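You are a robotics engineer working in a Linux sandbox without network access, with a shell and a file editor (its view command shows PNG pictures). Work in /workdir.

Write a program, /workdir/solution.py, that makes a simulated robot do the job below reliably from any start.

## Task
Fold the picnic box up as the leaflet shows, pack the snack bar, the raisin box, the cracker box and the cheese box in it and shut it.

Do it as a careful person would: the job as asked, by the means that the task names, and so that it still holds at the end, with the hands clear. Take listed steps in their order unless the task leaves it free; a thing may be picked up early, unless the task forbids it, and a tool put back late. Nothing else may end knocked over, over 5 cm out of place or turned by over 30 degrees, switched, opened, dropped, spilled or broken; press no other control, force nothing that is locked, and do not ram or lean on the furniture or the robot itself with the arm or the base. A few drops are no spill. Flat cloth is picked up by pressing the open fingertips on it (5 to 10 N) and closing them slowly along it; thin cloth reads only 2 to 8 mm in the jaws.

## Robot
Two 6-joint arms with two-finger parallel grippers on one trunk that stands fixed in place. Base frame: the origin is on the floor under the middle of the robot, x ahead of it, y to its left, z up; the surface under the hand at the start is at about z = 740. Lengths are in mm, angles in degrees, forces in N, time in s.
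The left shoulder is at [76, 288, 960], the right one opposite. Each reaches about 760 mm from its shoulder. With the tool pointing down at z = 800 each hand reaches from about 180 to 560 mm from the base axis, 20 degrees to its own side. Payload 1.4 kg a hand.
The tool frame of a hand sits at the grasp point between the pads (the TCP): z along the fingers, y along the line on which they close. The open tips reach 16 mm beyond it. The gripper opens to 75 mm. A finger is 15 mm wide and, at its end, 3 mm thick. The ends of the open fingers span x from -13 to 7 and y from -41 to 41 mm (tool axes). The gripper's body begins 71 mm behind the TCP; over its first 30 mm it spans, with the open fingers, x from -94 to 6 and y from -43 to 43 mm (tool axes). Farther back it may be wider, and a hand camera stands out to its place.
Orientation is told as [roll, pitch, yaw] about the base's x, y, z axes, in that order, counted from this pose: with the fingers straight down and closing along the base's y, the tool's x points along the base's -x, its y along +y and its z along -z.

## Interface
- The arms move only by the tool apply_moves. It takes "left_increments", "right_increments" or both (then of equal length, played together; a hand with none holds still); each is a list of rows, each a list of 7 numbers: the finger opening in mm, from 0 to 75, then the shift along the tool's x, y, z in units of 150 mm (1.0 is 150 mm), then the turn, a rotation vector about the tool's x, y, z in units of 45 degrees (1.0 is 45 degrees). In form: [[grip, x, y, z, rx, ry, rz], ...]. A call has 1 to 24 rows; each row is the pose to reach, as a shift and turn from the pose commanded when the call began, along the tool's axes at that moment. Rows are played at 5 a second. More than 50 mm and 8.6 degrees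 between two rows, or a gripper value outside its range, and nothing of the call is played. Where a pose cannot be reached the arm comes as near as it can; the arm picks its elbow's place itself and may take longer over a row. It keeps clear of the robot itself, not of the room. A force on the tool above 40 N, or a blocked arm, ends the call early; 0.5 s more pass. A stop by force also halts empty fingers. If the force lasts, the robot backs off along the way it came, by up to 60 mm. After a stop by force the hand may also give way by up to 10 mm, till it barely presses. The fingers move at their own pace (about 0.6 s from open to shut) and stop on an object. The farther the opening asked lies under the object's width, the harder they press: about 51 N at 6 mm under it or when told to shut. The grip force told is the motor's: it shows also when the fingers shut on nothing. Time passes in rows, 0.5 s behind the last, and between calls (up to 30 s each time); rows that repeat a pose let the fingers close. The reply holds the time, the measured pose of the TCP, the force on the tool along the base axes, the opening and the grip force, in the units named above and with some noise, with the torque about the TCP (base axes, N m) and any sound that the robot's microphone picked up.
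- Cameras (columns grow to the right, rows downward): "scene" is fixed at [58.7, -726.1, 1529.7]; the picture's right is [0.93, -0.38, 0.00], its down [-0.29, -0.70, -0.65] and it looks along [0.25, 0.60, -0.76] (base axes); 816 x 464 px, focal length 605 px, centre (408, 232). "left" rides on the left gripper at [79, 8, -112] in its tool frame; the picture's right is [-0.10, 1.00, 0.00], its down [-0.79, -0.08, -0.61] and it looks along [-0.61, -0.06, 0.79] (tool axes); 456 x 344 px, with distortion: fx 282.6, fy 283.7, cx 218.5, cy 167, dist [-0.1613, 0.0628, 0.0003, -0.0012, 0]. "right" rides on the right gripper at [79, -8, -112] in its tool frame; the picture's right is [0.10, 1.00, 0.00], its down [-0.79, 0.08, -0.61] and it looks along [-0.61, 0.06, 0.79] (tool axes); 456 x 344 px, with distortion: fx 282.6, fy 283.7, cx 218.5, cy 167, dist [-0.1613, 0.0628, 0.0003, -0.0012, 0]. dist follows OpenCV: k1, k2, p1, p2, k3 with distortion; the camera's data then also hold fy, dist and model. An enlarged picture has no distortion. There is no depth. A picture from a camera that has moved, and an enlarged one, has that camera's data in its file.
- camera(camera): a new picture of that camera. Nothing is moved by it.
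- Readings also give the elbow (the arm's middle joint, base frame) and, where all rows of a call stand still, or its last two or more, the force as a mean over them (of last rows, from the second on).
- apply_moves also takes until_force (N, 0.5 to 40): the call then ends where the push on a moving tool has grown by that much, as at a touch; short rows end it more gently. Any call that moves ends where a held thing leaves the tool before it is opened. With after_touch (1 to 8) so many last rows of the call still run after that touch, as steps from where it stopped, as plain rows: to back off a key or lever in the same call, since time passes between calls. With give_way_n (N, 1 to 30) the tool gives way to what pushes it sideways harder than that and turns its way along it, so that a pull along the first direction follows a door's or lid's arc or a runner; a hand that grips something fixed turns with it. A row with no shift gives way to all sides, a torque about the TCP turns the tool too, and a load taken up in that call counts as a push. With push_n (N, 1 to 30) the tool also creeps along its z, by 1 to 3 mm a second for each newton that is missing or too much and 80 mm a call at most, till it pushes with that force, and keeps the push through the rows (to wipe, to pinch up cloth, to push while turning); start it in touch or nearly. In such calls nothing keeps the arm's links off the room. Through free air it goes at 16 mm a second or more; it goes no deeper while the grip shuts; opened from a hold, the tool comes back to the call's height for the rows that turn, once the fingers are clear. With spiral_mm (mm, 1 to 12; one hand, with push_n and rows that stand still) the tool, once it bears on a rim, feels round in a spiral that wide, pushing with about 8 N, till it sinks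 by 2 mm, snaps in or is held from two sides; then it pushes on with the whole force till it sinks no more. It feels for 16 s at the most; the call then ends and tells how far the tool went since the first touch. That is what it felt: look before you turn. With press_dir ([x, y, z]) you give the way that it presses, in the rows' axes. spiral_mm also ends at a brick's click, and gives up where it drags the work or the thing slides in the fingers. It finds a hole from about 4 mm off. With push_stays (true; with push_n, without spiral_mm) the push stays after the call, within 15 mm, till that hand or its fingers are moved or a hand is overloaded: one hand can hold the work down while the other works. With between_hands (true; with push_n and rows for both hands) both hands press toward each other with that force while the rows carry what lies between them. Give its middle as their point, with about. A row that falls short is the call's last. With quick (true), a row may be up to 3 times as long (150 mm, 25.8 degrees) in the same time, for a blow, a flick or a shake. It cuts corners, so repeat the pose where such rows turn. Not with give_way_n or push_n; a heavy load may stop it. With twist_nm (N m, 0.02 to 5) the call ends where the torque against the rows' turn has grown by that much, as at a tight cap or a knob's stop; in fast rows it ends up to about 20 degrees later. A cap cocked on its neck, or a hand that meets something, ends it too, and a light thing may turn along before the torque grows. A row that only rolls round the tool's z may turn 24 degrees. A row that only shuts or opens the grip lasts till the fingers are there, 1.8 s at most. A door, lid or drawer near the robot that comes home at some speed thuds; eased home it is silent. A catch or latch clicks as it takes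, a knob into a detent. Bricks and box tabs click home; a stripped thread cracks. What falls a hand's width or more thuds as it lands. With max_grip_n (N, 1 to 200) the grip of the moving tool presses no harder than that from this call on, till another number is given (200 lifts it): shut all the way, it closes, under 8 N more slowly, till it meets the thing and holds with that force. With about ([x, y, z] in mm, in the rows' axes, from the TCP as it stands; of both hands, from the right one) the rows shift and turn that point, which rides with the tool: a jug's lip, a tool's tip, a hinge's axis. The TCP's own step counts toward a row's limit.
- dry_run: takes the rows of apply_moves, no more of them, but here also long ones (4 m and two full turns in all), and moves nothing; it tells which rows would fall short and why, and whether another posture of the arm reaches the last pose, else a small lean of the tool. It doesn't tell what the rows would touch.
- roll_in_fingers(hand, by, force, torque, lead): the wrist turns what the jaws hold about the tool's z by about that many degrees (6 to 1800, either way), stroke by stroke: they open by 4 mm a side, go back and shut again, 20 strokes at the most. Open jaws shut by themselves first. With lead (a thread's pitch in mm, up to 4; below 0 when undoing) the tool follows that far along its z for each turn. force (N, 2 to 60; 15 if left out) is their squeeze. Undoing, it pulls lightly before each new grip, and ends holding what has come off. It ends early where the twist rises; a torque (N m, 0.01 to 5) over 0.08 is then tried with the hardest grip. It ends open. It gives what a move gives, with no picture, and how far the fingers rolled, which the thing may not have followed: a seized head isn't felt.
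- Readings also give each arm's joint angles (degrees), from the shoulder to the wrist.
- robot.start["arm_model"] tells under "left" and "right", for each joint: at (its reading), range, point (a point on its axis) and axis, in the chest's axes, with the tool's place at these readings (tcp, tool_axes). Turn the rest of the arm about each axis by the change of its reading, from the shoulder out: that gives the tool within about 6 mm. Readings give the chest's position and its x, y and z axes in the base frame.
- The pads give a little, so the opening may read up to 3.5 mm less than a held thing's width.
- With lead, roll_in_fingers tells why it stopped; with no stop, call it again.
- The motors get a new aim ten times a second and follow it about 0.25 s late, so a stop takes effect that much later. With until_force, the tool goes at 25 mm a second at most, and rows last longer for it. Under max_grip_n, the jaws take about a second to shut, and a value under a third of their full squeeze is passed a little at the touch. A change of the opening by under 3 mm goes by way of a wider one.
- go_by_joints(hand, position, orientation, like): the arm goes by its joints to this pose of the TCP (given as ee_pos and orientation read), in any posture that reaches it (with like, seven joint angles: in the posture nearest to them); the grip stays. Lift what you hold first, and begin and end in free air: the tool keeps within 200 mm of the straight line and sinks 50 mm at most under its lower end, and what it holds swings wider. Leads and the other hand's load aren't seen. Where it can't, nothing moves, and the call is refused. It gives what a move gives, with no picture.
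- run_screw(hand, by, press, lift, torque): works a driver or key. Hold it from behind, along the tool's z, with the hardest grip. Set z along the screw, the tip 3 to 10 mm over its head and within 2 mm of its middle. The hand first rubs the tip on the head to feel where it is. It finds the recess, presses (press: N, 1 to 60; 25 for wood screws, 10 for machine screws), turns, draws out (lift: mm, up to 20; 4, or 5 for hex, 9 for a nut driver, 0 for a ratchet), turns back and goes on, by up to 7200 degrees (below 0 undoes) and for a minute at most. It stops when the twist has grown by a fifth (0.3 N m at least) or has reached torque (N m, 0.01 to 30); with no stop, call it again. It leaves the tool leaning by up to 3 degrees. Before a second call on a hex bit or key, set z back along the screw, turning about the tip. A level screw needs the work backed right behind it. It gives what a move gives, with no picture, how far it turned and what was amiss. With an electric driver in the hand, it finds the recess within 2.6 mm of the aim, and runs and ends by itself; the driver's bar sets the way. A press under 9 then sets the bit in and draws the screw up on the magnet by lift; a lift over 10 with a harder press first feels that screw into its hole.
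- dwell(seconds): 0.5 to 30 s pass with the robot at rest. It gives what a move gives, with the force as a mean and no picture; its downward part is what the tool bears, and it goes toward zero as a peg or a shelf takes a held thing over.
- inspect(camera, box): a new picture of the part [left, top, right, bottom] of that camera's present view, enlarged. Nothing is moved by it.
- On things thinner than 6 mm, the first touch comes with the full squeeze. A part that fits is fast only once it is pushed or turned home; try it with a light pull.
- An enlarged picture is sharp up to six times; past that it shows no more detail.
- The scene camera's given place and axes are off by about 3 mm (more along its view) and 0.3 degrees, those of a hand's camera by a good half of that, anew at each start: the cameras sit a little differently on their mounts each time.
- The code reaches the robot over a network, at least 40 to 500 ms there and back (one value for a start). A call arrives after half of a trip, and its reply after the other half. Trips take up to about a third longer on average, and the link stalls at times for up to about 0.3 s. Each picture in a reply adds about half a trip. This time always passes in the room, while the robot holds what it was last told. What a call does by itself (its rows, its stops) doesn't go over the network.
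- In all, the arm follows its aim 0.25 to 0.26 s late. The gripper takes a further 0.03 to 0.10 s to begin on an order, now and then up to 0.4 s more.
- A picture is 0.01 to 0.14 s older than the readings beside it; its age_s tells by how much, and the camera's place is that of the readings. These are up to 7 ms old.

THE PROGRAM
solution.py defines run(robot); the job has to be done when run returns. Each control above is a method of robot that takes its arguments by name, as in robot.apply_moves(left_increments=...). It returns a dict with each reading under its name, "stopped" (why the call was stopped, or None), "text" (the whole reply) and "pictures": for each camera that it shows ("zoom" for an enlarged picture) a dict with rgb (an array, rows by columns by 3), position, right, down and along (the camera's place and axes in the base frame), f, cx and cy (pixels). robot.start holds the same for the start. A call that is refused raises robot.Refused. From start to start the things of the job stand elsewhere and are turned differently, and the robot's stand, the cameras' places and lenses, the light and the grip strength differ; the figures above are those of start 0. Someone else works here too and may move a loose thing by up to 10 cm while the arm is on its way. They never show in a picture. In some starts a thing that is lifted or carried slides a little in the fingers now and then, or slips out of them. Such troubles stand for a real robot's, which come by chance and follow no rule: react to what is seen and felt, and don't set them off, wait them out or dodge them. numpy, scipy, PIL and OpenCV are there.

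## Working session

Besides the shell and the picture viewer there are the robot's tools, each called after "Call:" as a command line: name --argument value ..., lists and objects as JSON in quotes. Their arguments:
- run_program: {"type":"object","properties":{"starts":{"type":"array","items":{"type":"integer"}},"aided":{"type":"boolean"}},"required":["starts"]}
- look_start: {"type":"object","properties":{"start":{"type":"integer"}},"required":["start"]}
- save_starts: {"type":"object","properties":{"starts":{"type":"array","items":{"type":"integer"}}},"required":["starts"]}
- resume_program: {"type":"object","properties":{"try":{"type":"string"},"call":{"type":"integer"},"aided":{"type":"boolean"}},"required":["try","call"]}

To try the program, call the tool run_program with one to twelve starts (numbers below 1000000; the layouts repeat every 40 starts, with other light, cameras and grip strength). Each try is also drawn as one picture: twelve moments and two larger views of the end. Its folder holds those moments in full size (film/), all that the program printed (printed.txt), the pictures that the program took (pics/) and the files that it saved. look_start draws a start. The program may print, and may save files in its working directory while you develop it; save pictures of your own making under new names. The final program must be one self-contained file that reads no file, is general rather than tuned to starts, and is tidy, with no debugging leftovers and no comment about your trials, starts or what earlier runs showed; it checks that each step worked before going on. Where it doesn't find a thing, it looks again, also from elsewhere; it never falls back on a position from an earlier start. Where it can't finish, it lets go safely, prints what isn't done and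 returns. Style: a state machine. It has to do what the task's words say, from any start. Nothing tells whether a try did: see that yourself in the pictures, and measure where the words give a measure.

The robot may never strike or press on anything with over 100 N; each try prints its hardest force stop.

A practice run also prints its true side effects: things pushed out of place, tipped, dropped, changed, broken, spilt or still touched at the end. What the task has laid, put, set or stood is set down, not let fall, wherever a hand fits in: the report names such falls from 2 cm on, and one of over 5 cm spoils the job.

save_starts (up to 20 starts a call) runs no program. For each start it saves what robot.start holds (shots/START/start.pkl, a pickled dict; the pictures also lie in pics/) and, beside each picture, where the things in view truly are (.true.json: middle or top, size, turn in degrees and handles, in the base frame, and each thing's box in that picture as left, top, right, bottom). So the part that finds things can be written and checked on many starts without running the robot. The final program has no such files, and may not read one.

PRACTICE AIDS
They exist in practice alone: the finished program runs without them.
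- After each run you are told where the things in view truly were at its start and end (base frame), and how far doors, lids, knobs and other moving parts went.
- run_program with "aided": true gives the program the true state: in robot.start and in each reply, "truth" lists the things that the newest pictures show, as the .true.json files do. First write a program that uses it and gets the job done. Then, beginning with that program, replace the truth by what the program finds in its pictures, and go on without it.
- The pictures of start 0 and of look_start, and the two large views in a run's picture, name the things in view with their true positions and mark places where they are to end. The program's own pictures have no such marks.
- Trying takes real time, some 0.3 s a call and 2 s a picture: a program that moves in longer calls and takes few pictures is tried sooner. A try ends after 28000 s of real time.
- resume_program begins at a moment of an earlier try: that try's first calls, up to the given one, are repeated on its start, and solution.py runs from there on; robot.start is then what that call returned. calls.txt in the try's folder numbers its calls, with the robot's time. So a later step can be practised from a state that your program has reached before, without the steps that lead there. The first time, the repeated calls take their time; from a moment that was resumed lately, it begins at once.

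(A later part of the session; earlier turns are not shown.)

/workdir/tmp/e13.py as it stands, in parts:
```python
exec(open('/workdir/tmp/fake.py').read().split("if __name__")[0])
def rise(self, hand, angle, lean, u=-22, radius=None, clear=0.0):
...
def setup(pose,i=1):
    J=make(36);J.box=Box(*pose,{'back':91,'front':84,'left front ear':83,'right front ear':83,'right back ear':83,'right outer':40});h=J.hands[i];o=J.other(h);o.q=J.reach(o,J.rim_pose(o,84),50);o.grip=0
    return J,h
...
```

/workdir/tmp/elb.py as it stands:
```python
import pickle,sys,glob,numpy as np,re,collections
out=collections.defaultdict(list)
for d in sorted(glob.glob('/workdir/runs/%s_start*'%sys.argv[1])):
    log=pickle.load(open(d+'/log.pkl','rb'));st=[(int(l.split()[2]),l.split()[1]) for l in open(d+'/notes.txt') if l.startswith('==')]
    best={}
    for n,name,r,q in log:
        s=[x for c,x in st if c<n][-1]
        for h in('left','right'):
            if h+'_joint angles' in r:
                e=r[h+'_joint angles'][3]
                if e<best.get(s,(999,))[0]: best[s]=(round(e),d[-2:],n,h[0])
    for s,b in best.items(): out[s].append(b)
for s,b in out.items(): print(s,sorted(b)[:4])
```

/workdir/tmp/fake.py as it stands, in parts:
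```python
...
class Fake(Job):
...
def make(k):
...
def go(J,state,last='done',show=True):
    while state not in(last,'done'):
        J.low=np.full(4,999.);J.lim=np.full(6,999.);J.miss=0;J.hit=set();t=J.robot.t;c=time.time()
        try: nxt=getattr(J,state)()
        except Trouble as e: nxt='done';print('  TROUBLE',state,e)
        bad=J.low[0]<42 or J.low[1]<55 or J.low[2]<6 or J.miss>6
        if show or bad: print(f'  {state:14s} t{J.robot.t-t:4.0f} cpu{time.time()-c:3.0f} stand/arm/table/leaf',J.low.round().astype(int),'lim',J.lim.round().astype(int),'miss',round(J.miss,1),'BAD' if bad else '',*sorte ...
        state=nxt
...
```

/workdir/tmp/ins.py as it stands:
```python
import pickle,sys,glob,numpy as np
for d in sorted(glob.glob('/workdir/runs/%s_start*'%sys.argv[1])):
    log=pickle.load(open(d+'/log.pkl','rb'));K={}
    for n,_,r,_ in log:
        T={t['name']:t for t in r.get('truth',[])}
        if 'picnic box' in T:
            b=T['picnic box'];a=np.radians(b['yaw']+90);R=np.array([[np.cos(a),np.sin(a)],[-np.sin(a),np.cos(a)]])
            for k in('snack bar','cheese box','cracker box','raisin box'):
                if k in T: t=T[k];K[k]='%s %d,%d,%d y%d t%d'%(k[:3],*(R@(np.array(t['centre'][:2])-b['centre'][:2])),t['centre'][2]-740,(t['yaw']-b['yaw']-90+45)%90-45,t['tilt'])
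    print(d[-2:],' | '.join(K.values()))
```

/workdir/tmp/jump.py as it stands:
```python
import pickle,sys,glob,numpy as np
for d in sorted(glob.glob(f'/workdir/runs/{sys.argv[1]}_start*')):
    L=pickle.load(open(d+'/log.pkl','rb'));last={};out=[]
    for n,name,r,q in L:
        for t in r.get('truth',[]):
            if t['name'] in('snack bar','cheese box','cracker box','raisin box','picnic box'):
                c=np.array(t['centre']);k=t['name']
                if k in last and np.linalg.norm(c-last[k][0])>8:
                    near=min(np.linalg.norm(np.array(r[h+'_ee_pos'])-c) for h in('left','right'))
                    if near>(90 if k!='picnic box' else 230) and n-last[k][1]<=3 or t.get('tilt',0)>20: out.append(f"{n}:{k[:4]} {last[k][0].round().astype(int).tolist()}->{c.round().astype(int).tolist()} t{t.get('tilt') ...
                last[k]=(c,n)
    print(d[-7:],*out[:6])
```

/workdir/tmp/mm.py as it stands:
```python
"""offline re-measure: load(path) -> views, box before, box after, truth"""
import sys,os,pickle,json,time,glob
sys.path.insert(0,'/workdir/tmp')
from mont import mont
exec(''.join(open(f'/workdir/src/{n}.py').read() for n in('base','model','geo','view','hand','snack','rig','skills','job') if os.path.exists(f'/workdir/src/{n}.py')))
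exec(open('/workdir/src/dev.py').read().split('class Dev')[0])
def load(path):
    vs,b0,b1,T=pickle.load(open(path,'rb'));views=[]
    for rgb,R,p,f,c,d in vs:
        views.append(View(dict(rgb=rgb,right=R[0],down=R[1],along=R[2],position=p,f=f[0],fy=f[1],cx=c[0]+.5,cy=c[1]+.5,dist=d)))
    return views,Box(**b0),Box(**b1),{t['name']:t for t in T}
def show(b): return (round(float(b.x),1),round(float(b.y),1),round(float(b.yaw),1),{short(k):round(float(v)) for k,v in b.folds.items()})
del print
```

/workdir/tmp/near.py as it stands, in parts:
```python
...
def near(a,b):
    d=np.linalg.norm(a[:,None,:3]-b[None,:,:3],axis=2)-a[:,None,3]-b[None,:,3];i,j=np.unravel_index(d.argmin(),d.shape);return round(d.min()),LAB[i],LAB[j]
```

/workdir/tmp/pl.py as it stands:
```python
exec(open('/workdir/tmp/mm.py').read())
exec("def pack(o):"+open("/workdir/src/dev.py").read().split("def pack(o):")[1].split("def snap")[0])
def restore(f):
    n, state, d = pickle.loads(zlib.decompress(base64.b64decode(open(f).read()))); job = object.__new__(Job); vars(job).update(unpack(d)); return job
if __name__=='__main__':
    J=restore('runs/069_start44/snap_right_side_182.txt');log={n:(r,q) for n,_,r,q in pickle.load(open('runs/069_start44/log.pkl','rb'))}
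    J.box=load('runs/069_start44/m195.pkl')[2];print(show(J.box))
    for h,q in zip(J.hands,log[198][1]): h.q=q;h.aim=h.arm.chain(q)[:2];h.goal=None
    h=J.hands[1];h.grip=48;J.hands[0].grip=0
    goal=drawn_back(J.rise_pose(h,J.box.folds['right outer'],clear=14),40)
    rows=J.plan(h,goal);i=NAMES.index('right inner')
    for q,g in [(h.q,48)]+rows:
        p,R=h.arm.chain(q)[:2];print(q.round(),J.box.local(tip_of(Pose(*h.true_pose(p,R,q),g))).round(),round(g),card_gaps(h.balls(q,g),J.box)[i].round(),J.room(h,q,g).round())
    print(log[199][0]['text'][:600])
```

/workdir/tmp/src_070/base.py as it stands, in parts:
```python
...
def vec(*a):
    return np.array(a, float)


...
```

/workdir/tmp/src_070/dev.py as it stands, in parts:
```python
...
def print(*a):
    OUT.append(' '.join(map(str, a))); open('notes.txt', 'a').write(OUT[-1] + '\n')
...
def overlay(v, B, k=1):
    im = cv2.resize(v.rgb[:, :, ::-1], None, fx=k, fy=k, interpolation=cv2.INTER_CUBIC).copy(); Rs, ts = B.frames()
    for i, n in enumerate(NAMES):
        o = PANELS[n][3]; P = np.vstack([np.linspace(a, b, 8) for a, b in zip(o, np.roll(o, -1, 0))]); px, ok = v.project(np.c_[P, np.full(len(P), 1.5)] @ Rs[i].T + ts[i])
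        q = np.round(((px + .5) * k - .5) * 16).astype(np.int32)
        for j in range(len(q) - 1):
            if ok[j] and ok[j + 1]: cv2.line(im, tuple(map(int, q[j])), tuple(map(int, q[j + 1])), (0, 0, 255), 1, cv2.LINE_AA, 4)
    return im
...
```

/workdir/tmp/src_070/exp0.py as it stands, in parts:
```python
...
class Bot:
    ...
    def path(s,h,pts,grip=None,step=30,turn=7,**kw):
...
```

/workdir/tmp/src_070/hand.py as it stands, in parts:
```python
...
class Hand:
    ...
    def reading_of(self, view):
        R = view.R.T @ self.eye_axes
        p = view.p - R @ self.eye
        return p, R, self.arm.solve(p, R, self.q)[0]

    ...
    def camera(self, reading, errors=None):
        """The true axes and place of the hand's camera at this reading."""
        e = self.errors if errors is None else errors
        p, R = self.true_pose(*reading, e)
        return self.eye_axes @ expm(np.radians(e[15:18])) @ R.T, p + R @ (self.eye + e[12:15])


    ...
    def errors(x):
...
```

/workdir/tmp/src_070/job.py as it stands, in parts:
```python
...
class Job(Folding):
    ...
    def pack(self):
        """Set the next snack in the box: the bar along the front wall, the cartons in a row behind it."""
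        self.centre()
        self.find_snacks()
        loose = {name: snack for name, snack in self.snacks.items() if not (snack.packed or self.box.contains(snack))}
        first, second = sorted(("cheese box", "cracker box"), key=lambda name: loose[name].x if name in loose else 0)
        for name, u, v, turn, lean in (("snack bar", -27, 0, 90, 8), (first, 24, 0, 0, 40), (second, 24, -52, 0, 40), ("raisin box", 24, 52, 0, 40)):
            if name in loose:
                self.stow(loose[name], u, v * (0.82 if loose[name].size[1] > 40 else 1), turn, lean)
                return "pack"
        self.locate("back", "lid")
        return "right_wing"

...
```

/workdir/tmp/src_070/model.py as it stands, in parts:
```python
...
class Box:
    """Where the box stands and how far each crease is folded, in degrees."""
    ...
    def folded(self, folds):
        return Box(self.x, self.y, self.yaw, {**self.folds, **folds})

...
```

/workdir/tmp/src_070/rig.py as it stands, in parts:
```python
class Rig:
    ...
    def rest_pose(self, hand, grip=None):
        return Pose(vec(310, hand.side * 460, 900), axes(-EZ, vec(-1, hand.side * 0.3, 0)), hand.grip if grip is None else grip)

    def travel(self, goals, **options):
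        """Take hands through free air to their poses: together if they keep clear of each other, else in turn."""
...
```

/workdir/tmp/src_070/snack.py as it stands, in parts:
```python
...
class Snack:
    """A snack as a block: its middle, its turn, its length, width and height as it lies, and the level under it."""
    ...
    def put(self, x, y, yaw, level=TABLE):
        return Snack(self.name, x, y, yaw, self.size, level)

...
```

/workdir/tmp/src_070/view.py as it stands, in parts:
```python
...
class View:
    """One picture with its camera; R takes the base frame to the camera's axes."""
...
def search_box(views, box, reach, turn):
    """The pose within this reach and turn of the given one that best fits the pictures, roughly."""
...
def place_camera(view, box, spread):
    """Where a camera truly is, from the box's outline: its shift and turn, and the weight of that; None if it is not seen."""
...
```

```bash
cd /workdir && python3 tmp/ins.py 070; python3 tmp/elb.py 070; python3 tmp/jump.py 070 | head -40; grep -h "measure.*'ba'.*O'" runs/070_start*/notes.txt | cut -c1-200
```

```text
60 sna -26,2,13 y0 t0 | che 21,-55,28 y-1 t0 | cra 22,-3,31 y-1 t0 | rai 15,55,31 y0 t0
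62 sna 28,504,10 y23 t0 | che 35,-421,25 y-7 t0 | cra 152,-405,28 y-6 t0 | rai -154,476,28 y-7 t0
63 sna 33,453,10 y12 t0 | che 22,-449,25 y18 t0 | cra -92,-458,28 y-19 t0 | rai 213,442,28 y12 t0
65 sna -29,0,13 y1 t0 | che 24,-5,28 y-1 t0 | cra 26,-54,31 y0 t0 | rai 25,53,31 y0 t0
66 sna 263,432,10 y19 t0 | che 257,-489,25 y-11 t0 | cra 150,-497,28 y-11 t0 | rai 103,416,28 y-4 t0
67 sna 127,461,10 y13 t0 | che -13,-450,25 y-17 t0 | cra 98,-453,28 y-17 t0 | rai -53,464,28 y-16 t0
68 sna -30,-2,13 y1 t0 | che 19,-52,28 y0 t0 | cra 18,0,31 y-1 t0 | rai 19,52,31 y1 t0
69 sna -28,1,13 y1 t0 | che 20,-55,28 y0 t0 | cra 28,0,31 y-1 t0 | rai 8,71,31 y6 t0
70 sna -27,-2,13 y1 t0 | che 23,0,28 y1 t0 | cra 25,-50,31 y0 t0 | rai 22,53,31 y1 t0
71 sna -27,1,13 y0 t0 | che 22,0,28 y0 t0 | cra 21,-54,31 y0 t0 | rai 20,54,31 y0 t0
72 sna -28,2,13 y0 t0 | che 17,-3,28 y0 t0 | cra 22,-53,31 y-1 t0 | rai 20,50,31 y0 t0
73 sna -30,-2,13 y0 t0 | che 31,1,28 y1 t0 | cra 30,-51,31 y0 t0 | rai 21,53,31 y0 t0
survey [(42, '67', 17, 'r'), (42, '70', 17, 'r'), (52, '62', 17, 'l'), (67, '60', 16, 'r')]
clear_table [(34, '70', 42, 'r'), (38, '62', 34, 'l'), (38, '69', 43, 'r'), (41, '65', 34, 'l')]
back_wall [(61, '67', 100, 'l'), (71, '65', 88, 'r'), (72, '62', 114, 'l'), (72, '63', 95, 'l')]
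front_wall [(69, '63', 120, 'l'), (70, '70', 151, 'r'), (74, '62', 138, 'l'), (79, '65', 122, 'l')]
left_ears [(68, '63', 139, 'l'), (70, '62', 157, 'l'), (70, '67', 249, 'l'), (72, '65', 142, 'l')]
right_ears [(72, '70', 192, 'r'), (73, '60', 168, 'r'), (73, '72', 181, 'r'), (74, '71', 168, 'r')]
right_side [(37, '63', 207, 'r'), (37, '70', 209, 'r'), (38, '60', 185, 'r'), (38, '72', 198, 'r')]
left_side [(55, '62', 250, 'l'), (87, '69', 209, 'l'), (92, '65', 204, 'l'), (97, '73', 281, 'l')]
pack [(42, '60', 302, 'l'), (56, '68', 239, 'l'), (59, '72', 273, 'l'), (60, '65', 235, 'l')]
recover [(88, '72', 382, 'l'), (91, '62', 281, 'l'), (91, '67', 262, 'l'), (95, '63', 216, 'r')]
right_wing [(25, '69', 299, 'l'), (38, '72', 315, 'r'), (47, '65', 291, 'l'), (48, '60', 319, 'r')]
left_wing [(22, '69', 308, 'l'), (38, '72', 335, 'r'), (45, '65', 298, 'l'), (46, '60', 340, 'r')]
tuck_flap [(42, '72', 339, 'r'), (44, '60', 344, 'r'), (47, '71', 384, 'r'), (48, '70', 340, 'r')]
lower_lid [(54, '72', 353, 'r'), (60, '60', 358, 'r'), (60, '70', 354, 'r'), (63, '69', 332, 'r')]
shut_lid [(14, '69', 354, 'l'), (18, '72', 375, 'l'), (42, '70', 376, 'l'), (44, '65', 346, 'l')]
start60
start62
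start63
start65
start66
start67
start68
start69 250:picn [407, -7, 741]->[414, 4, 741] t0 250:snac [379, -3, 753]->[385, 5, 753] t0 282:snac [385, 5, 753]->[391, -11, 753] t0 282:crac [441, 3, 771]->[446, -18, 771] t0 282:chee [433, -51, 768]->[433, -72, 768] t0
start70
start71
start72
start73
189 measure 118 est 405.2 3.2 3.1 {'ba': 92, 'RO': 39} mis 0.0 | 401 3 3 LFE87 fr84 LBE86 RFE89 RO38 ba91
207 measure 296 est 403.5 4.2 3.5 {'ba': 88, 'RO': 87} mis 0.007 | 401 3 3 RT93 RFE90 RO90 RI86 LFE87 RBE90
220 measure 164 est 403.1 1.6 2.7 {'ba': 88, 'LO': 40} mis 0.021 | 403 1 3 fr88 RI86 RT93 RO90 RBE90 ba88 LFE87 LO39
240 measure 313 est 405.9 4.9 3.0 {'ba': 87, 'LO': 88} mis 0.01 | 404 3 3 RT93 RFE90 LT94 RO90 RI86 LFE90 LO90 RBE90 LI86
199 measure 80 est 399.6 -27.3 -6.6 {'ba': 90, 'RO': 38} mis 0.001 | 406 -28 -7 LFE88 fr84 LBE67 LW42 ba91
217 measure 242 est 403.3 -28.5 -7.2 {'ba': 90, 'RO': 85} mis 0.046 | 407 -29 -7 LW42 LFE88 RT94 RFE90 RO90 LBE67 RI86
230 measure 124 est 402.7 -31.8 -7.4 {'ba': 84, 'LO': 9} mis 0.106 | 407 -30 -7 RFE90 fr88 RI86 RT93 RO90 RBE90 LFE88 LW42 ba85 LT27
268 measure 118 est 403.6 -39.9 -8.4 {'ba': 64, 'LO': 18} mis 0.006 | 410 -31 -8 fr88 RI86 RT93 RO90 RBE90 ba85 LT30 LFE90
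186 measure 94 est 408.1 -5.1 1.2 {'ba': 96, 'RO': 41} mis 0.002 | 410 -2 2 LFE89 fr83 LBE70 RW11 RFE89 RO40
214 measure 76 est 406.8 1.4 3.5 {'ba': 63, 'RO': 49} mis 0.041 | 412 0 3 LFE89 fr84 RI57 RT16 LBE70 RFE89 RO51
232 measure 72 est 402.1 3.7 3.6 {'ba': 68, 'RO': 47} mis 0.026 | 407 -1 3 LFE89 fr84 RI57 RT16 LBE70 RFE89 RO51
250 measure 96 est 399.3 -0.4 4.3 {'ba': 63, 'RO': 54} mis 0.049 | 404 -1 4 LFE89 fr84 RI57 RT16 LBE70 RFE89 RO51
268 measure 94 est 393.3 5.3 4.6 {'ba': 67, 'RO': 51} mis 0.029 | 399 1 4 LFE89 fr84 RI57 RT16 LBE70 RFE89 RO51
286 measure 73 est 389.2 5.6 4.6 {'ba': 68, 'RO': 47} mis 0.032 | 395 1 4 LFE89 fr83 RI57 RT16 LBE70 RFE89 RO51
184 measure 125 est 399.8 -4.7 -1.6 {'ba': 92, 'RO': 41} mis 0.001 | 403 -3 -2 LFE90 fr83 LBE86 RFE87 RO39
202 measure 204 est 405.0 -0.4 -1.8 {'ba': 87, 'RO': 87} mis 0.006 | 406 0 -1 RT94 RW6 RFE90 LFE90 RO90 RI86 RBE90
215 measure 121 est 405.8 -0.7 -1.7 {'ba': 85, 'LO': 41} mis 0.016 | 408 0 -1 RFE90 fr88 RI86 RT94 RO90 RBE90 LFE90
233 measure 234 est 407.3 0.8 -2.1 {'ba': 87, 'LO': 88} mis 0.009 | 409 1 -1 LT93 RT94 RW7 LFE90 RFE90 LO90 RO90 LI87 RI86
188 measure 117 est 403.0 1.8 2.9 {'ba': 92, 'RO': 40} mis 0.007 | 400 1 3 LFE88 fr83 LBE85 RFE88 RO38
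206 measure 227 est 404.2 -1.5 2.8 {'ba': 90, 'RO': 88} mis 0.008 | 401 -2 3 RT93 RFE90 LFE88 RO90 RI86 LBE85
219 measure 159 est 403.0 -2.3 2.5 {'ba': 90, 'LO': 40} mis 0.02 | 402 -4 3 RFE90 fr88 RI86 RT93 RO90 RBE90 ba89 LFE88
237 measure 271 est 403.0 -0.6 2.7 {'ba': 90, 'LO': 89} mis 0.012 | 401 -1 3 LT93 RT93 LFE90 RFE90 LO90 LI87 RO90 RI86
187 measure 120 est 401.6 -19.3 -6.2 {'ba': 92, 'RO': 41} mis 0.039 | 407 -15 -6 LFE89 fr84 LBE78 LW38 ba92
205 measure 299 est 407.8 -9.8 -4.9 {'ba': 85, 'RO': 87} mis 0.047 | 411 -8 -4 LW38 LFE89 RT90 RFE90 RW6 LBE78 RO90
218 measure 119 est 407.4 -5.6 -4.6 {'ba': 106, 'LO': 43} mis 0.013 | 410 -8 -4 fr88 RI89 RT90 RO90 RBE90 LW40 LFE89 LO41
238 measure 334 est 410.3 -8.5 -5.8 {'ba': 85, 'LO': 87} mis 0.068 | 414 -7 -6 LT80 LFE90 LW80 LO90 RT90 LI99 RFE90 RO90 RW6 LBE90
213 measure 116 est 410.9 2.5 2.0 {'ba': 92, 'RO': 39} mis 0.002 | 410 4 2 LFE87 fr83 LBE85 RFE88 RO37 ba90
231 measure 225 est 410.2 -0.1 2.0 {'ba': 91, 'RO': 89} mis 0.001 | 410 1 1 LW7 RT93 RFE90 LFE87 RO90 RI86 LBE85
244 measure 157 est 411.6 0.5 1.4 {'ba': 91, 'LO': 41} mis 0.022 | 413 0 1 RFE90 fr88 RT93 RI86 RO90 RBE90 ba89 LFE88 LO39
262 measure 234 est 413.1 3.7 2.3 {'ba': 89, 'LO': 88} mis 0.005 | 414 4 1 LT94 LW8 RT93 LFE90 LO90 RFE90 LI86 RO90 RI87 LBE90
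189 measure 115 est 401.0 2.5 2.5 {'ba': 94, 'RO': 40} mis 0.0 | 399 4 3 LFE90 fr83 LBE86 RW6 RFE89 RO39 ba91
209 measure 265 est 402.2 7.0 4.2 {'ba': 85, 'RO': 84} mis 0.018 | 402 7 4 RT87 RFE90 RW7 RO90 RI92 LFE90 RBE90
222 measure 117 est 401.0 3.6 4.1 {'ba': 84, 'LO': 39} mis 0.0 | 400 6 4 RFE90 fr88 RI92 RT87 RO90 RBE90 LFE90 LO38
245 measure 320 est 400.9 11.8 4.5 {'ba': 88, 'LO': 73} mis 0.018 | 401 10 5 RT87 RW7 RFE90 LT93 RO90 RI92 LFE90 LO90 RBE90 LI86
266 measure 324 est 401.0 11.4 4.2 {'ba': 88, 'LO': 77} mis 0.02 | 401 9 4 RT87 RFE90 RW7 RO90 LT93 RI92 LFE90 LO90 RBE90
287 measure 314 est 398.3 11.2 4.0 {'ba': 88, 'LO': 75} mis 0.017 | 398 8 4 RT87 RW7 RFE90 RO90 RI92 LT93 LFE90 RBE90 LO90
308 measure 288 est 396.7 8.8 3.5 {'ba': 88, 'LO': 88} mis 0.019 | 397 8 4 RT87 RW7 RFE90 RO90 RI92 LT93 LFE90 RBE90 LO90
202 measure 116 est 406.7 0.1 2.7 {'ba': 92, 'RO': 40} mis 0.005 | 409 -1 3 LFE88 fr83 LBE85 RFE89 RO38
229 measure 229 est 410.3 -4.4 3.2 {'ba': 88, 'RO': 91} mis 0.002 | 414 -5 3 RT93 LW4 RFE90 RO90 LFE88 RI86 LBE85
242 measure 157 est 413.4 0.4 3.2 {'ba': 88, 'LO': 40} mis 0.021 | 419 -4 3 RFE90 fr88 RI86 RT93 RO90 RBE90 ba87 LFE88
262 measure 295 est 414.8 0.1 3.6 {'ba': 87, 'LO': 85} mis 0.012 | 420 -3 3 RT93 RFE90 LT91 RO90 RI87 LFE90 LO90 LW4 LI88
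262 measure 117 est 405.8 -1.9 -0.5 {'ba': 93, 'RO': 40} mis 0.013 | 409 1 -1 LFE89 fr83 LBE86 RFE88 RO39
280 measure 223 est 406.1 -2.9 -0.2 {'ba': 89, 'RO': 86} mis 0.014 | 410 0 -1 RT94 LW5 RFE90 LFE89 RO90 RI86 RBE90
293 measure 155 est 408.6 -0.3 1.0 {'ba': 89, 'LO': 41} mis 0.026 | 412 1 0 fr88 RT94 RI86 RO90 RBE90 ba88 LFE89
311 measure 269 est 409.2 -0.2 0.7 {'ba': 88, 'LO': 90} mis 0.018 | 413 2 0 LT93 RT94 LW5 LFE90 RFE90 LO90 LI86 RO90 RI86
```

```bash
cd /workdir && sed -n 50,90p tmp/fake.py; cat tmp/elb.py; python3 - <<'E'
import cv2,numpy as np
a=[cv2.imread('runs/070_start72/z378%s.png'%k) for k in 'ab']+[cv2.imread('runs/070_start71/z245%s.png'%k) for k in 'ab']
cv2.imwrite('tmp/v.png',np.vstack([np.hstack(a[:2]),np.hstack(a[2:])]))
E
```

```text
                c=card_gaps(b,s.box);s.hit|={h.name[0]+':'+NAMES[j]+'%d'%(c[j]//3*3) for j in np.flatnonzero(c<0) if NAMES[j] in('lid','tuck','back','left wing','right wing')}
                s.low=np.minimum(s.low,[r[2],min(r[3]+30,gap(b[:17],ob),gap(b,ob[:17])),(b[:33,2]-b[:33,3]).min()-740,r[4] if h.load.size==0 else 99]);s.lim=np.minimum(s.lim,np.minimum(q-h.arm.lo,h.arm.hi-q))
        return super().play(rows,**o)
def make(k):
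    S=pickle.load(open(f'/workdir/shots/{k}/start.pkl','rb'));T=truth(k)
    J=Fake(FakeRobot(S));b=T['picnic box'];J.box=Box(b['centre'][0],b['centre'][1],b['yaw']+90);J.pics=0;J.T=T
    for h in J.hands:
        def wrap(h=h,f=h.command):
            def c(p,R,q):
                o=f(p,R,q)
                if q is not h.arm.q0: J.miss=max(J.miss,o[3])
                return o
            h.command=c
        wrap()
    J.worker=J.hands[int(J.box.y<0)];J.low=np.full(4,999.);J.lim=np.full(6,999.);J.miss=0;J.hit=set()
    return J
def go(J,state,last='done',show=True):
    while state not in(last,'done'):
        J.low=np.full(4,999.);J.lim=np.full(6,999.);J.miss=0;J.hit=set();t=J.robot.t;c=time.time()
        try: nxt=getattr(J,state)()
        except Trouble as e: nxt='done';print('  TROUBLE',state,e)
        bad=J.low[0]<42 or J.low[1]<55 or J.low[2]<6 or J.miss>6
        if show or bad: print(f'  {state:14s} t{J.robot.t-t:4.0f} cpu{time.time()-c:3.0f} stand/arm/table/leaf',J.low.round().astype(int),'lim',J.lim.round().astype(int),'miss',round(J.miss,1),'BAD' if bad else '',*sorted(J.hit))
        state=nxt
if __name__=='__main__':
    for k in eval(sys.argv[1]):
        J=make(k);print(k,round(J.box.x),round(J.box.y),round(J.box.yaw));go(J,sys.argv[2],sys.argv[3] if len(sys.argv)>3 else 'done',len(eval(sys.argv[1]))<4)
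import pickle,sys,glob,numpy as np,re,collections
out=collections.defaultdict(list)
for d in sorted(glob.glob('/workdir/runs/%s_start*'%sys.argv[1])):
    log=pickle.load(open(d+'/log.pkl','rb'));st=[(int(l.split()[2]),l.split()[1]) for l in open(d+'/notes.txt') if l.startswith('==')]
    best={}
    for n,name,r,q in log:
        s=[x for c,x in st if c<n][-1]
        for h in('left','right'):
            if h+'_joint angles' in r:
                e=r[h+'_joint angles'][3]
                if e<best.get(s,(999,))[0]: best[s]=(round(e),d[-2:],n,h[0])
    for s,b in best.items(): out[s].append(b)
for s,b in out.items(): print(s,sorted(b)[:4])
```

View /workdir/tmp/v.png

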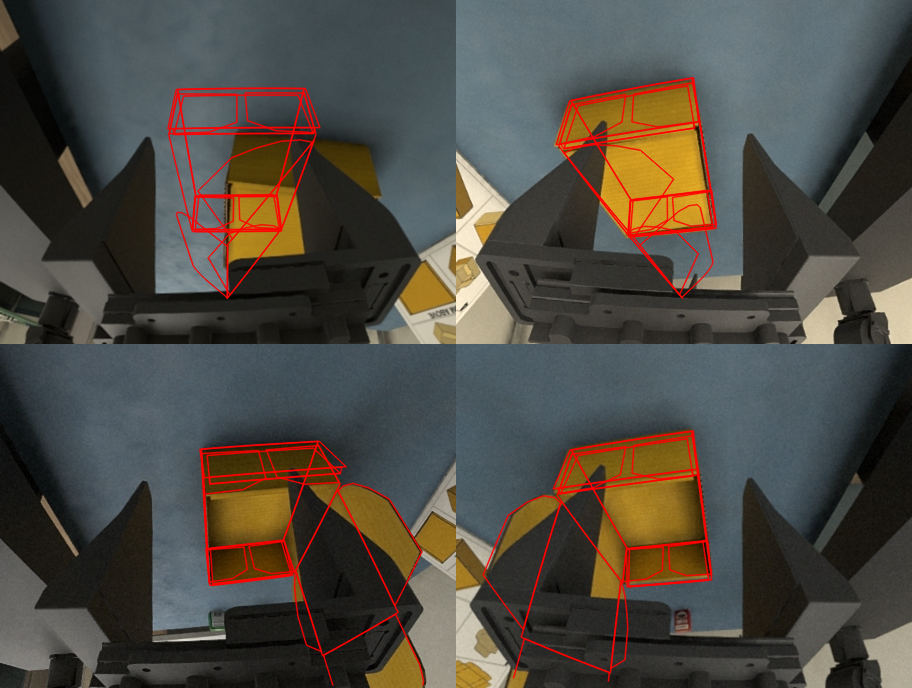

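```bash
cd /workdir && python3 - <<'E'
import pickle,numpy as np
L=pickle.load(open('runs/070_start72/log.pkl','rb'))
for n,name,r,qs in L:
    if 373<=n<=387:
        print(n,name,r.get('time_s'),r.get('left_ee_pos'),r.get('left_orientation'),r.get('left_joint angles'),np.round(qs[0]),r.get('left_wrist_force'))
print([r['text'] for n,name,r,qs in L if n==377][0][:1500])
E
cat runs/070_start72/calls.txt | sed -n 372,382p | cut -c1-200; ls runs/070_start72/pics | tail -12
```

```text
373 apply_moves 737.1 [495.1, 15.4, 798.5] [-22.8, -39.9, -70.5] [23.1, 64.3, 0.0, 52.6, 53.9, 45.7, -52.0] [ 23.  63.  55.  53.  46. -52.] [-2.0, 0.7, 1.0]
374 dwell 743.7 [495.2, 15.4, 798.4] [-22.8, -39.9, -70.5] [23.1, 64.3, 0.0, 52.6, 53.9, 45.7, -52.1] [ 23.  63.  55.  53.  46. -52.] [-1.7, -0.1, 0.5]
375 apply_moves 746.8 [521.4, 20.7, 792.4] [-24.2, -38.9, -69.5] [21.5, 82.1, 0.0, 18.1, 73.4, 45.6, -54.0] [ 22.  79.  24.  70.  45. -54.] [1.7, -1.4, -0.3]
376 apply_moves 750.9 [378.2, 181.9, 890.5] [-6.0, -13.4, -79.1] [19.5, 20.6, 0.0, 99.7, 58.2, 75.4, -60.1] [ 19.  20. 100.  59.  76. -60.] [-4.2, 1.1, -0.5]
377 camera None None None None [ 19.  20. 100.  59.  76. -60.] None
378 camera None None None None [ 19.  20. 100.  59.  76. -60.] None
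379 apply_moves 754.5 [377.4, 181.7, 891.7] [-6.3, -13.2, -79.1] [19.6, 20.7, 0.0, 99.3, 58.8, 75.4, -60.1] [ 19.  20. 100.  59.  76. -60.] [-3.4, 1.1, -0.6]
380 apply_moves 756.5 [377.5, 181.7, 891.8] [-6.3, -13.2, -79.1] [19.6, 20.7, 0.0, 99.3, 58.8, 75.4, -60.1] [ 19.  20. 100.  59.  76. -60.] [-2.3, -0.1, -0.5]
381 apply_moves 757.5 [377.6, 181.7, 891.8] [-6.3, -13.2, -79.1] [19.6, 20.7, 0.0, 99.3, 58.8, 75.4, -60.1] [ 19.  20. 100.  59.  76. -60.] [-2.7, 0.9, -0.5]
382 apply_moves 759.5 [376.7, 193.5, 959.6] [-6.6, -13.0, -78.9] [17.9, 17.8, 0.0, 87.6, 74.2, 75.4, -61.7] [ 18.  17.  88.  74.  76. -62.] [0.2, 0.1, -1.1]
383 apply_moves 762.5 [314.7, 449.3, 900.5] [-3.0, 2.8, -17.3] [-24.9, 18.1, 0.0, 102.4, 63.5, 89.6, -42.1] [-25.  18. 102.  64.  90. -42.] [4.2, 1.9, 0.4]
384 camera None None None None [-25.  18. 102.  64.  90. -42.] None
385 apply_moves 765.8 [331.6, 201.2, 885.4] [2.0, -13.8, -80.9] [21.0, 4.3, 0.0, 121.0, 45.9, 79.1, -58.8] [ 21.   4. 121.  46.  79. -59.] [2.3, -0.6, 1.1]
386 camera None None None None [ 21.   4. 121.  46.  79. -59.] None
387 camera None None None None [ 21.   4. 121.  46.  79. -59.] None
taken
372 735.8 s apply_moves
373 737.1 s apply_moves
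374 743.7 s dwell
375 746.8 s apply_moves
376 750.9 s apply_moves
377 750.9 s camera
378 751.0 s camera
379 754.5 s apply_moves
380 756.5 s apply_moves
381 757.5 s apply_moves
382 759.5 s apply_moves
409_right.json
409_right.png
427_left.json
427_left.png
428_right.json
428_right.png
435_scene.json
435_scene.png
437_left.json
437_left.png
438_right.json
438_right.png
```

```bash
cd /workdir && cat runs/070_start72/pics/427_left.json; echo; cat runs/070_start72/pics/437_left.json; echo; python3 - <<'E'
exec(open('tmp/mm.py').read())
v,b0,b1,T=load('runs/070_start72/m378.pkl')
for x in v: print(x.p.round(1),x.R.round(3).tolist())
print(show(b0),show(b1))
a=[overlay(x,b0) for x in v]+[cv2.imread('runs/070_start72/z387%s.png'%k) for k in 'bc' if os.path.exists('runs/070_start72/z387%s.png'%k)][:1]+[cv2.imread('runs/070_start72/z387a.png')]
cv2.imwrite('tmp/v.png',np.vstack([np.hstack(a[:2]),np.hstack(a[2:])]))
E
```

```text
{"position": [378.0, 286.4, 980.5], "right": [0.9946, 0.0686, -0.0774], "down": [0.1031, -0.6134, 0.7831], "along": [0.0063, -0.7868, -0.6172], "f": 282.6, "cx": 218.5, "cy": 167.0, "fy": 283.7, "dist": [-0.1613, 0.0628, 0.0003, -0.0012, 0], "model": "radial", "age_s": 0.022}
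{"position": [319.2, 304.3, 976.5], "right": [0.9959, 0.0705, 0.0562], "down": [0.0003, -0.6263, 0.7795], "along": [0.0902, -0.7763, -0.6238], "f": 282.6, "cx": 218.5, "cy": 167.0, "fy": 283.7, "dist": [-0.1613, 0.0628, 0.0003, -0.0012, 0], "model": "radial", "age_s": 0.016}
[364.8 287.9 980.8] [[0.997, 0.077, -0.009], [0.053, -0.595, 0.802], [0.056, -0.8, -0.597]]
[ 365.6 -288.2  981.8] [[-0.996, 0.085, 0.025], [0.071, 0.599, 0.798], [0.053, 0.796, -0.602]]
(412.6, -2.0, 5.4, {'fl': 0, 'fr': 88, 'ba': 90, 'li': 10, 'tu': 90, 'LFE': 90, 'LBE': 90, 'LW': 102, 'LO': 85, 'LT': 90, 'LI': 90, 'RFE': 90, 'RBE': 90, 'RW': 94, 'RO': 91, 'RT': 90, 'RI': 90}) (411.4, -2.0, 5.9, {'fl': 0, 'fr': 88, 'ba': 90, 'li': 39, 'tu': 90, 'LFE': 90, 'LBE': 90, 'LW': 102, 'LO': 85, 'LT': 90, 'LI': 90, 'RFE': 90, 'RBE': 90, 'RW': 94, 'RO': 91, 'RT': 90, 'RI': 90})
```

View /workdir/tmp/v.png

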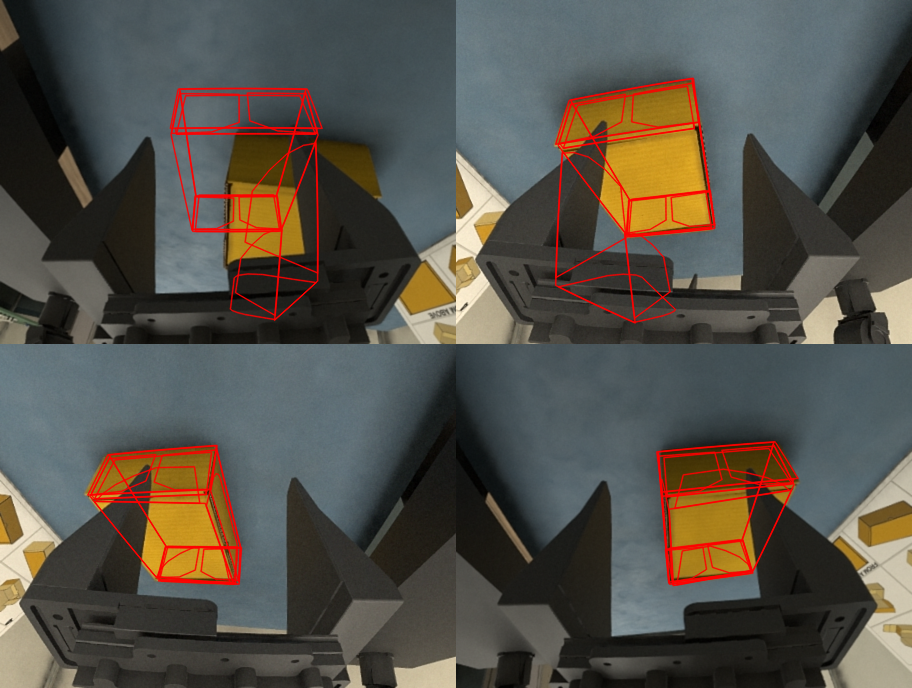

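```bash
cd /workdir && ls runs/070_start72/pics | grep png | tail -22 | tr '\n' ' '; python3 - <<'E'
exec(open('tmp/mm.py').read())
import json
v,b0,b1,T=load('runs/070_start72/m378.pkl')
im=cv2.imread('runs/070_start72/pics/427_left.png')[:,:,::-1]
print(np.abs(im.astype(int)-v[0].rgb).max())
exec(open('tmp/pl.py').read().split("if __name__")[0])
J=restore('runs/070_start72/snap_recover_378.txt');h=J.hands[0]
print(h.errors.round(1), h.q.round(1))
d=json.load(open('runs/070_start72/pics/427_left.json'));d['rgb']=im;V=View(d)
r=h.reading_of(V);print(r[0],r[2]); print(h.camera(r))
B=b0.folded({'lid':90})
print(place_camera(v[0],B,vec(60,60,60,15,15,15)))
print(show(search_box([v[0]],B,130,36)))
print(show(search_box([v[1]],B,130,36)))
E
```

```text
313_right.png 321_right.png 325_left.png 332_right.png 336_left.png 344_left.png 348_right.png 356_left.png 357_right.png 370_left.png 371_right.png 385_left.png 386_right.png 399_left.png 400_right.png 408_left.png 409_right.png 427_left.png 428_right.png 435_scene.png 437_left.png 438_right.png 0
[ -0.1  -0.2  -0.6  -4.3  -0.1   0.5 -20.7   2.5   0.8  -0.2  -0.5  -0.1
   1.9  -1.4  -2.    0.1  -0.1  -0.1] [ 19.5  20.4  99.7  59.1  75.8 -60.1]
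[377.80875864 181.66706272 890.54453727] [ 19.56623563  20.43403366  99.84017515  58.11146433  75.40498378
 -60.117619  ]
(array([[ 0.99697673,  0.07714806, -0.0092506 ],
       [ 0.05346455, -0.59473444,  0.80214244],
       [ 0.05638208, -0.80021192, -0.59706109]]), array([364.77274134, 287.92597127, 980.82827233]))
None
(471.7, -124.7, 4.2, {'fl': 0, 'fr': 88, 'ba': 90, 'li': 90, 'tu': 90, 'LFE': 90, 'LBE': 90, 'LW': 102, 'LO': 85, 'LT': 90, 'LI': 90, 'RFE': 90, 'RBE': 90, 'RW': 94, 'RO': 91, 'RT': 90, 'RI': 90})
(410.7, 0.1, 5.4, {'fl': 0, 'fr': 88, 'ba': 90, 'li': 90, 'tu': 90, 'LFE': 90, 'LBE': 90, 'LW': 102, 'LO': 85, 'LT': 90, 'LI': 90, 'RFE': 90, 'RBE': 90, 'RW': 94, 'RO': 91, 'RT': 90, 'RI': 90})
```

```bash
cd /workdir && cat > tmp/e14.py <<'E'
exec(open('/workdir/tmp/fake.py').read().split("if __name__")[0])
Fake.centre=lambda s:None
F={'back':88,'front':87}
for sd in('left','right'): F.update({sd+n:90 for n in(' outer',' top',' inner',' front ear',' back ear')})
for pose in eval(sys.argv[1]):
    J=make(36);J.box=Box(*pose,F);print(pose)
    J.snacks={n:Snack(n,x,y,a) for n,x,y,a in (('snack bar',500,460,15),('raisin box',385,460,15),('cheese box',500,-460,-15),('cracker box',385,-460,-15))}
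    for s in J.snacks.values(): s.parked=True
    J.find_snacks=lambda:None
    find_snack=lambda views,n,box,near=None: near.put(near.x,near.y,near.yaw)
    J.travel({h:J.rest_pose(h) for h in J.hands})
    go(J,sys.argv[2])
E
time python3 tmp/e14.py "[(411,0,0),(395,0,0),(385,0,0)]" pack 2>&1 | cut -c1-150
```

```text
(411, 0, 0)
  pack           t  20 cpu  2 stand/arm/table/leaf [158 115  91   3] lim [121  58  57   5  56  36] miss 0.0 
  pack           t  20 cpu  1 stand/arm/table/leaf [ 48 128  51  -4] lim [115  76  27  16  57  41] miss 0.0 
  pack           t  18 cpu  1 stand/arm/table/leaf [123 152  47  -2] lim [124  81  52  30  56  36] miss 0.0 
  pack           t  21 cpu  2 stand/arm/table/leaf [ 51 185  51  -3] lim [115  82  27  29  56  36] miss 0.0 
  pack           t   3 cpu  1 stand/arm/table/leaf [133 173 174  80] lim [132  85  49  34  62  43] miss 0 
  right_wing     t  25 cpu  2 stand/arm/table/leaf [133 170 109  96] lim [135  62  49   0  20  14] miss 0.0  l:tuck-6 r:right wing-6
  left_wing      t  25 cpu  2 stand/arm/table/leaf [133 170 109  90] lim [135  62  49   0  20  14] miss 0.0  l:left wing-6 r:tuck-6
  tuck_flap      t  23 cpu  2 stand/arm/table/leaf [ 84 254 140 116] lim [119  79  22   3  32  27] miss 2.7  r:right wing-6 r:tuck-3 r:tuck-6
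  lower_lid      t  19 cpu  2 stand/arm/table/leaf [144 247 182  93] lim [119  82  51  20  60  55] miss 0.0  r:tuck-3 r:tuck-6
  shut_lid       t  39 cpu  2 stand/arm/table/leaf [55 30 65 10] lim [98 45 33  9 40 36] miss 0.0 BAD l:back-3 l:back-6 l:lid-3 l:lid-6 r:lid-12 r:lid
(395, 0, 0)
  pack           t  20 cpu  2 stand/arm/table/leaf [156 114  91   3] lim [121  58  57   6  56  36] miss 0.0 
  pack           t  20 cpu  2 stand/arm/table/leaf [ 48 126  51  -4] lim [115  78  27  18  57  41] miss 0.0 
  pack           t  19 cpu  2 stand/arm/table/leaf [108 150  47  -2] lim [124  81  52  30  56  36] miss 0.0 
  pack           t  21 cpu  2 stand/arm/table/leaf [ 51 183  51  -3] lim [115  84  27  30  56  36] miss 0.0 
  pack           t   3 cpu  1 stand/arm/table/leaf [118 170 174  80] lim [131  82  45  35  62  43] miss 0 
  right_wing     t  25 cpu  2 stand/arm/table/leaf [118 170 108  96] lim [137  66  45   3  20  14] miss 0.0  l:tuck-3 l:tuck-6 r:right wing-6
  left_wing      t  25 cpu  2 stand/arm/table/leaf [118 170 108  90] lim [137  66  45   3  20  14] miss 0.0  l:left wing-6 r:tuck-3 r:tuck-6
  tuck_flap      t  23 cpu  2 stand/arm/table/leaf [ 76 253 141 117] lim [119  76  18   3  32  26] miss 3.7  r:right wing-6 r:tuck-3 r:tuck-6
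  lower_lid      t  19 cpu  2 stand/arm/table/leaf [131 246 182  93] lim [119  84  48  22  60  56] miss 0.0  r:tuck-3 r:tuck-6
  shut_lid       t  39 cpu  2 stand/arm/table/leaf [39 30 65 10] lim [95 52 33 10 40 36] miss 0.0 BAD l:back-3 l:back-6 l:lid-3 l:lid-6 r:lid-12 r:lid
(385, 0, 0)
  pack           t  20 cpu  2 stand/arm/table/leaf [155 113  91   3] lim [121  58  57   7  56  36] miss 0.0 
  pack           t  20 cpu  2 stand/arm/table/leaf [ 48 125  51  -4] lim [115  79  27  19  57  41] miss 0.0 
  pack           t  18 cpu  2 stand/arm/table/leaf [ 98 149  47  -2] lim [124  81  50  31  56  36] miss 0.0 
  pack           t  21 cpu  2 stand/arm/table/leaf [ 51 182  51  -3] lim [115  84  27  31  56  36] miss 0.0 
  pack           t   3 cpu  1 stand/arm/table/leaf [109 168 174  80] lim [130  80  43  35  62  44] miss 0 
  right_wing     t  25 cpu  2 stand/arm/table/leaf [109 170 108  96] lim [143  68  43  11  20  18] miss 0.0  l:tuck-3 l:tuck-6 r:right wing-6
  left_wing      t  25 cpu  2 stand/arm/table/leaf [109 170 108  90] lim [137  68  43   4  20  14] miss 0.0  l:left wing-6 r:tuck-3 r:tuck-6
  tuck_flap      t  23 cpu  2 stand/arm/table/leaf [ 71 249 142 117] lim [119  70  16   2  32  26] miss 4.3  r:right wing-3 r:tuck-3 r:tuck-6
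  lower_lid      t  19 cpu  2 stand/arm/table/leaf [124 245 182  93] lim [119  82  46  23  61  57] miss 0.0  r:tuck-3 r:tuck-6
  shut_lid       t  39 cpu  2 stand/arm/table/leaf [29 31 65  9] lim [93 55 33 11 40 36] miss 0.0 BAD l:back-3 l:back-6 l:lid-3 l:lid-6 r:lid-12 r:lid
real	0m55.551s
user	0m54.336s
sys	0m0.081s
```

```bash
cd /workdir && for w in "'RW'" "'LW'" "'tu'" "'fr'" "'LBE'" "'RBE'"; do echo "== $w"; grep -h "measure.*$w:" runs/069_start*/notes.txt runs/070_start*/notes.txt | python3 -c "
import sys,re
w=$w
out=[]
for l in sys.stdin:
    e=re.search(\"'%s': (-?\d+)\"%w,l)[1];t=re.search(r' %s(-?\d+)'%w,l.split('|')[-1]);out.append(e+'/'+(t[1] if t else '?'))
print(' '.join(out))"; done
```

```text
== 'RW'
105/92 98/91 106/89 91/90 102/93 107/90 86/90 106/91 89/90 94/91 88/90 92/93 110/91 95/91 94/90 102/92
== 'LW'
96/90 93/90 90/90 88/90 94/90 90/91 88/90 96/92 94/89 87/91 98/90 88/93 86/90 99/90 102/90 106/91
== 'tu'
57/? 48/52 90/? 52/? 44/? 90/? 52/? 48/? 90/? 52/? 46/? 85/? 62/? 51/? 85/? 52/? 51/? 92/? 52/? 51/? 90/? 52/? 51/? 90/? 52/? 45/52 90/? 52/? 51/? 90/? 52/? 48/? 90/? 52/? 47/52 87/? 52/? 49/? 90/89 52/? 48/? 88/? 57/? 42/? 90/? 90/89 52/? 46/? 90/?
== 'fr'
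71/? 68/? 69/? 72/? 71/? 67/? 71/? 71/? 71/? 71/? 69/? 72/? 67/? 67/? 67/? 65/? 67/? 66/? 67/? 71/? 71/? 71/? 85/? 71/? 72/? 72/? 72/? 71/? 70/? 68/? 68/? 66/? 72/? 71/? 69/? 68/? 68/? 67/? 66/? 65/? 71/? 71/? 71/? 71/? 71/? 70/?
== 'LBE'
22/21 -9/-8 87/82 22/22 -9/-9 85/79 22/21 -10/-9 87/80 22/22 -8/-8 85/82 -21/? 93/? 23/22 -10/-10 83/82 -21/? 39/? 70/? 70/? 23/22 -9/-8 85/81 -21/? 92/? 22/22 -12/-11 96/79 -21/? 89/? 22/21 -10/-9 83/86 -21/? 83/? 83/? -21/? 83/? -23/? 83/? 0/? 0/? 0/? 0/? -1/? 22/22 -10/-10 28/83 18/83 13/87 63/87 13/88 62/88 18/89 68/89 18/90 66/90 18/90 23/23 -11/-10 83/85 -22/? 83/? 0/? 23/22 -13/-12 83/85 22/21 -9/-9 83/86 23/22 -11/-10 83/85 -1/? -21/? 83/?
== 'RBE'
-20/? 40/? 66/? 66/? -21/? 118/? -21/? 26/? 56/? 84/? -21/? 118/? 23/22 -8/-7 120/? -21/? 114/? 21/21 -10/-9 109/? -21/? 20/? 70/? 59/? 71/? 62/? 24/23 -11/-10 121/82 -14/? 95/? 22/22 -11/-10 115/80 -22/? 83/? 22/21 -12/-11 83/? 22/22 -13/-12 83/86 22/21 -11/-10 83/88 0/? 0/? 0/? 0/? 0/? -21/? -21/? 83/? 23/22 -10/-9 83/? 0/? -21/? 83/? -21/? 83/? -21/? 83/? 0/? 22/21 -9/-9 83/87<string>:6: SyntaxWarning: invalid escape sequence '\d'
<string>:6: SyntaxWarning: invalid escape sequence '\d'
<string>:6: SyntaxWarning: invalid escape sequence '\d'
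<string>:6: SyntaxWarning: invalid escape sequence '\d'
<string>:6: SyntaxWarning: invalid escape sequence '\d'
<string>:6: SyntaxWarning: invalid escape sequence '\d'
```

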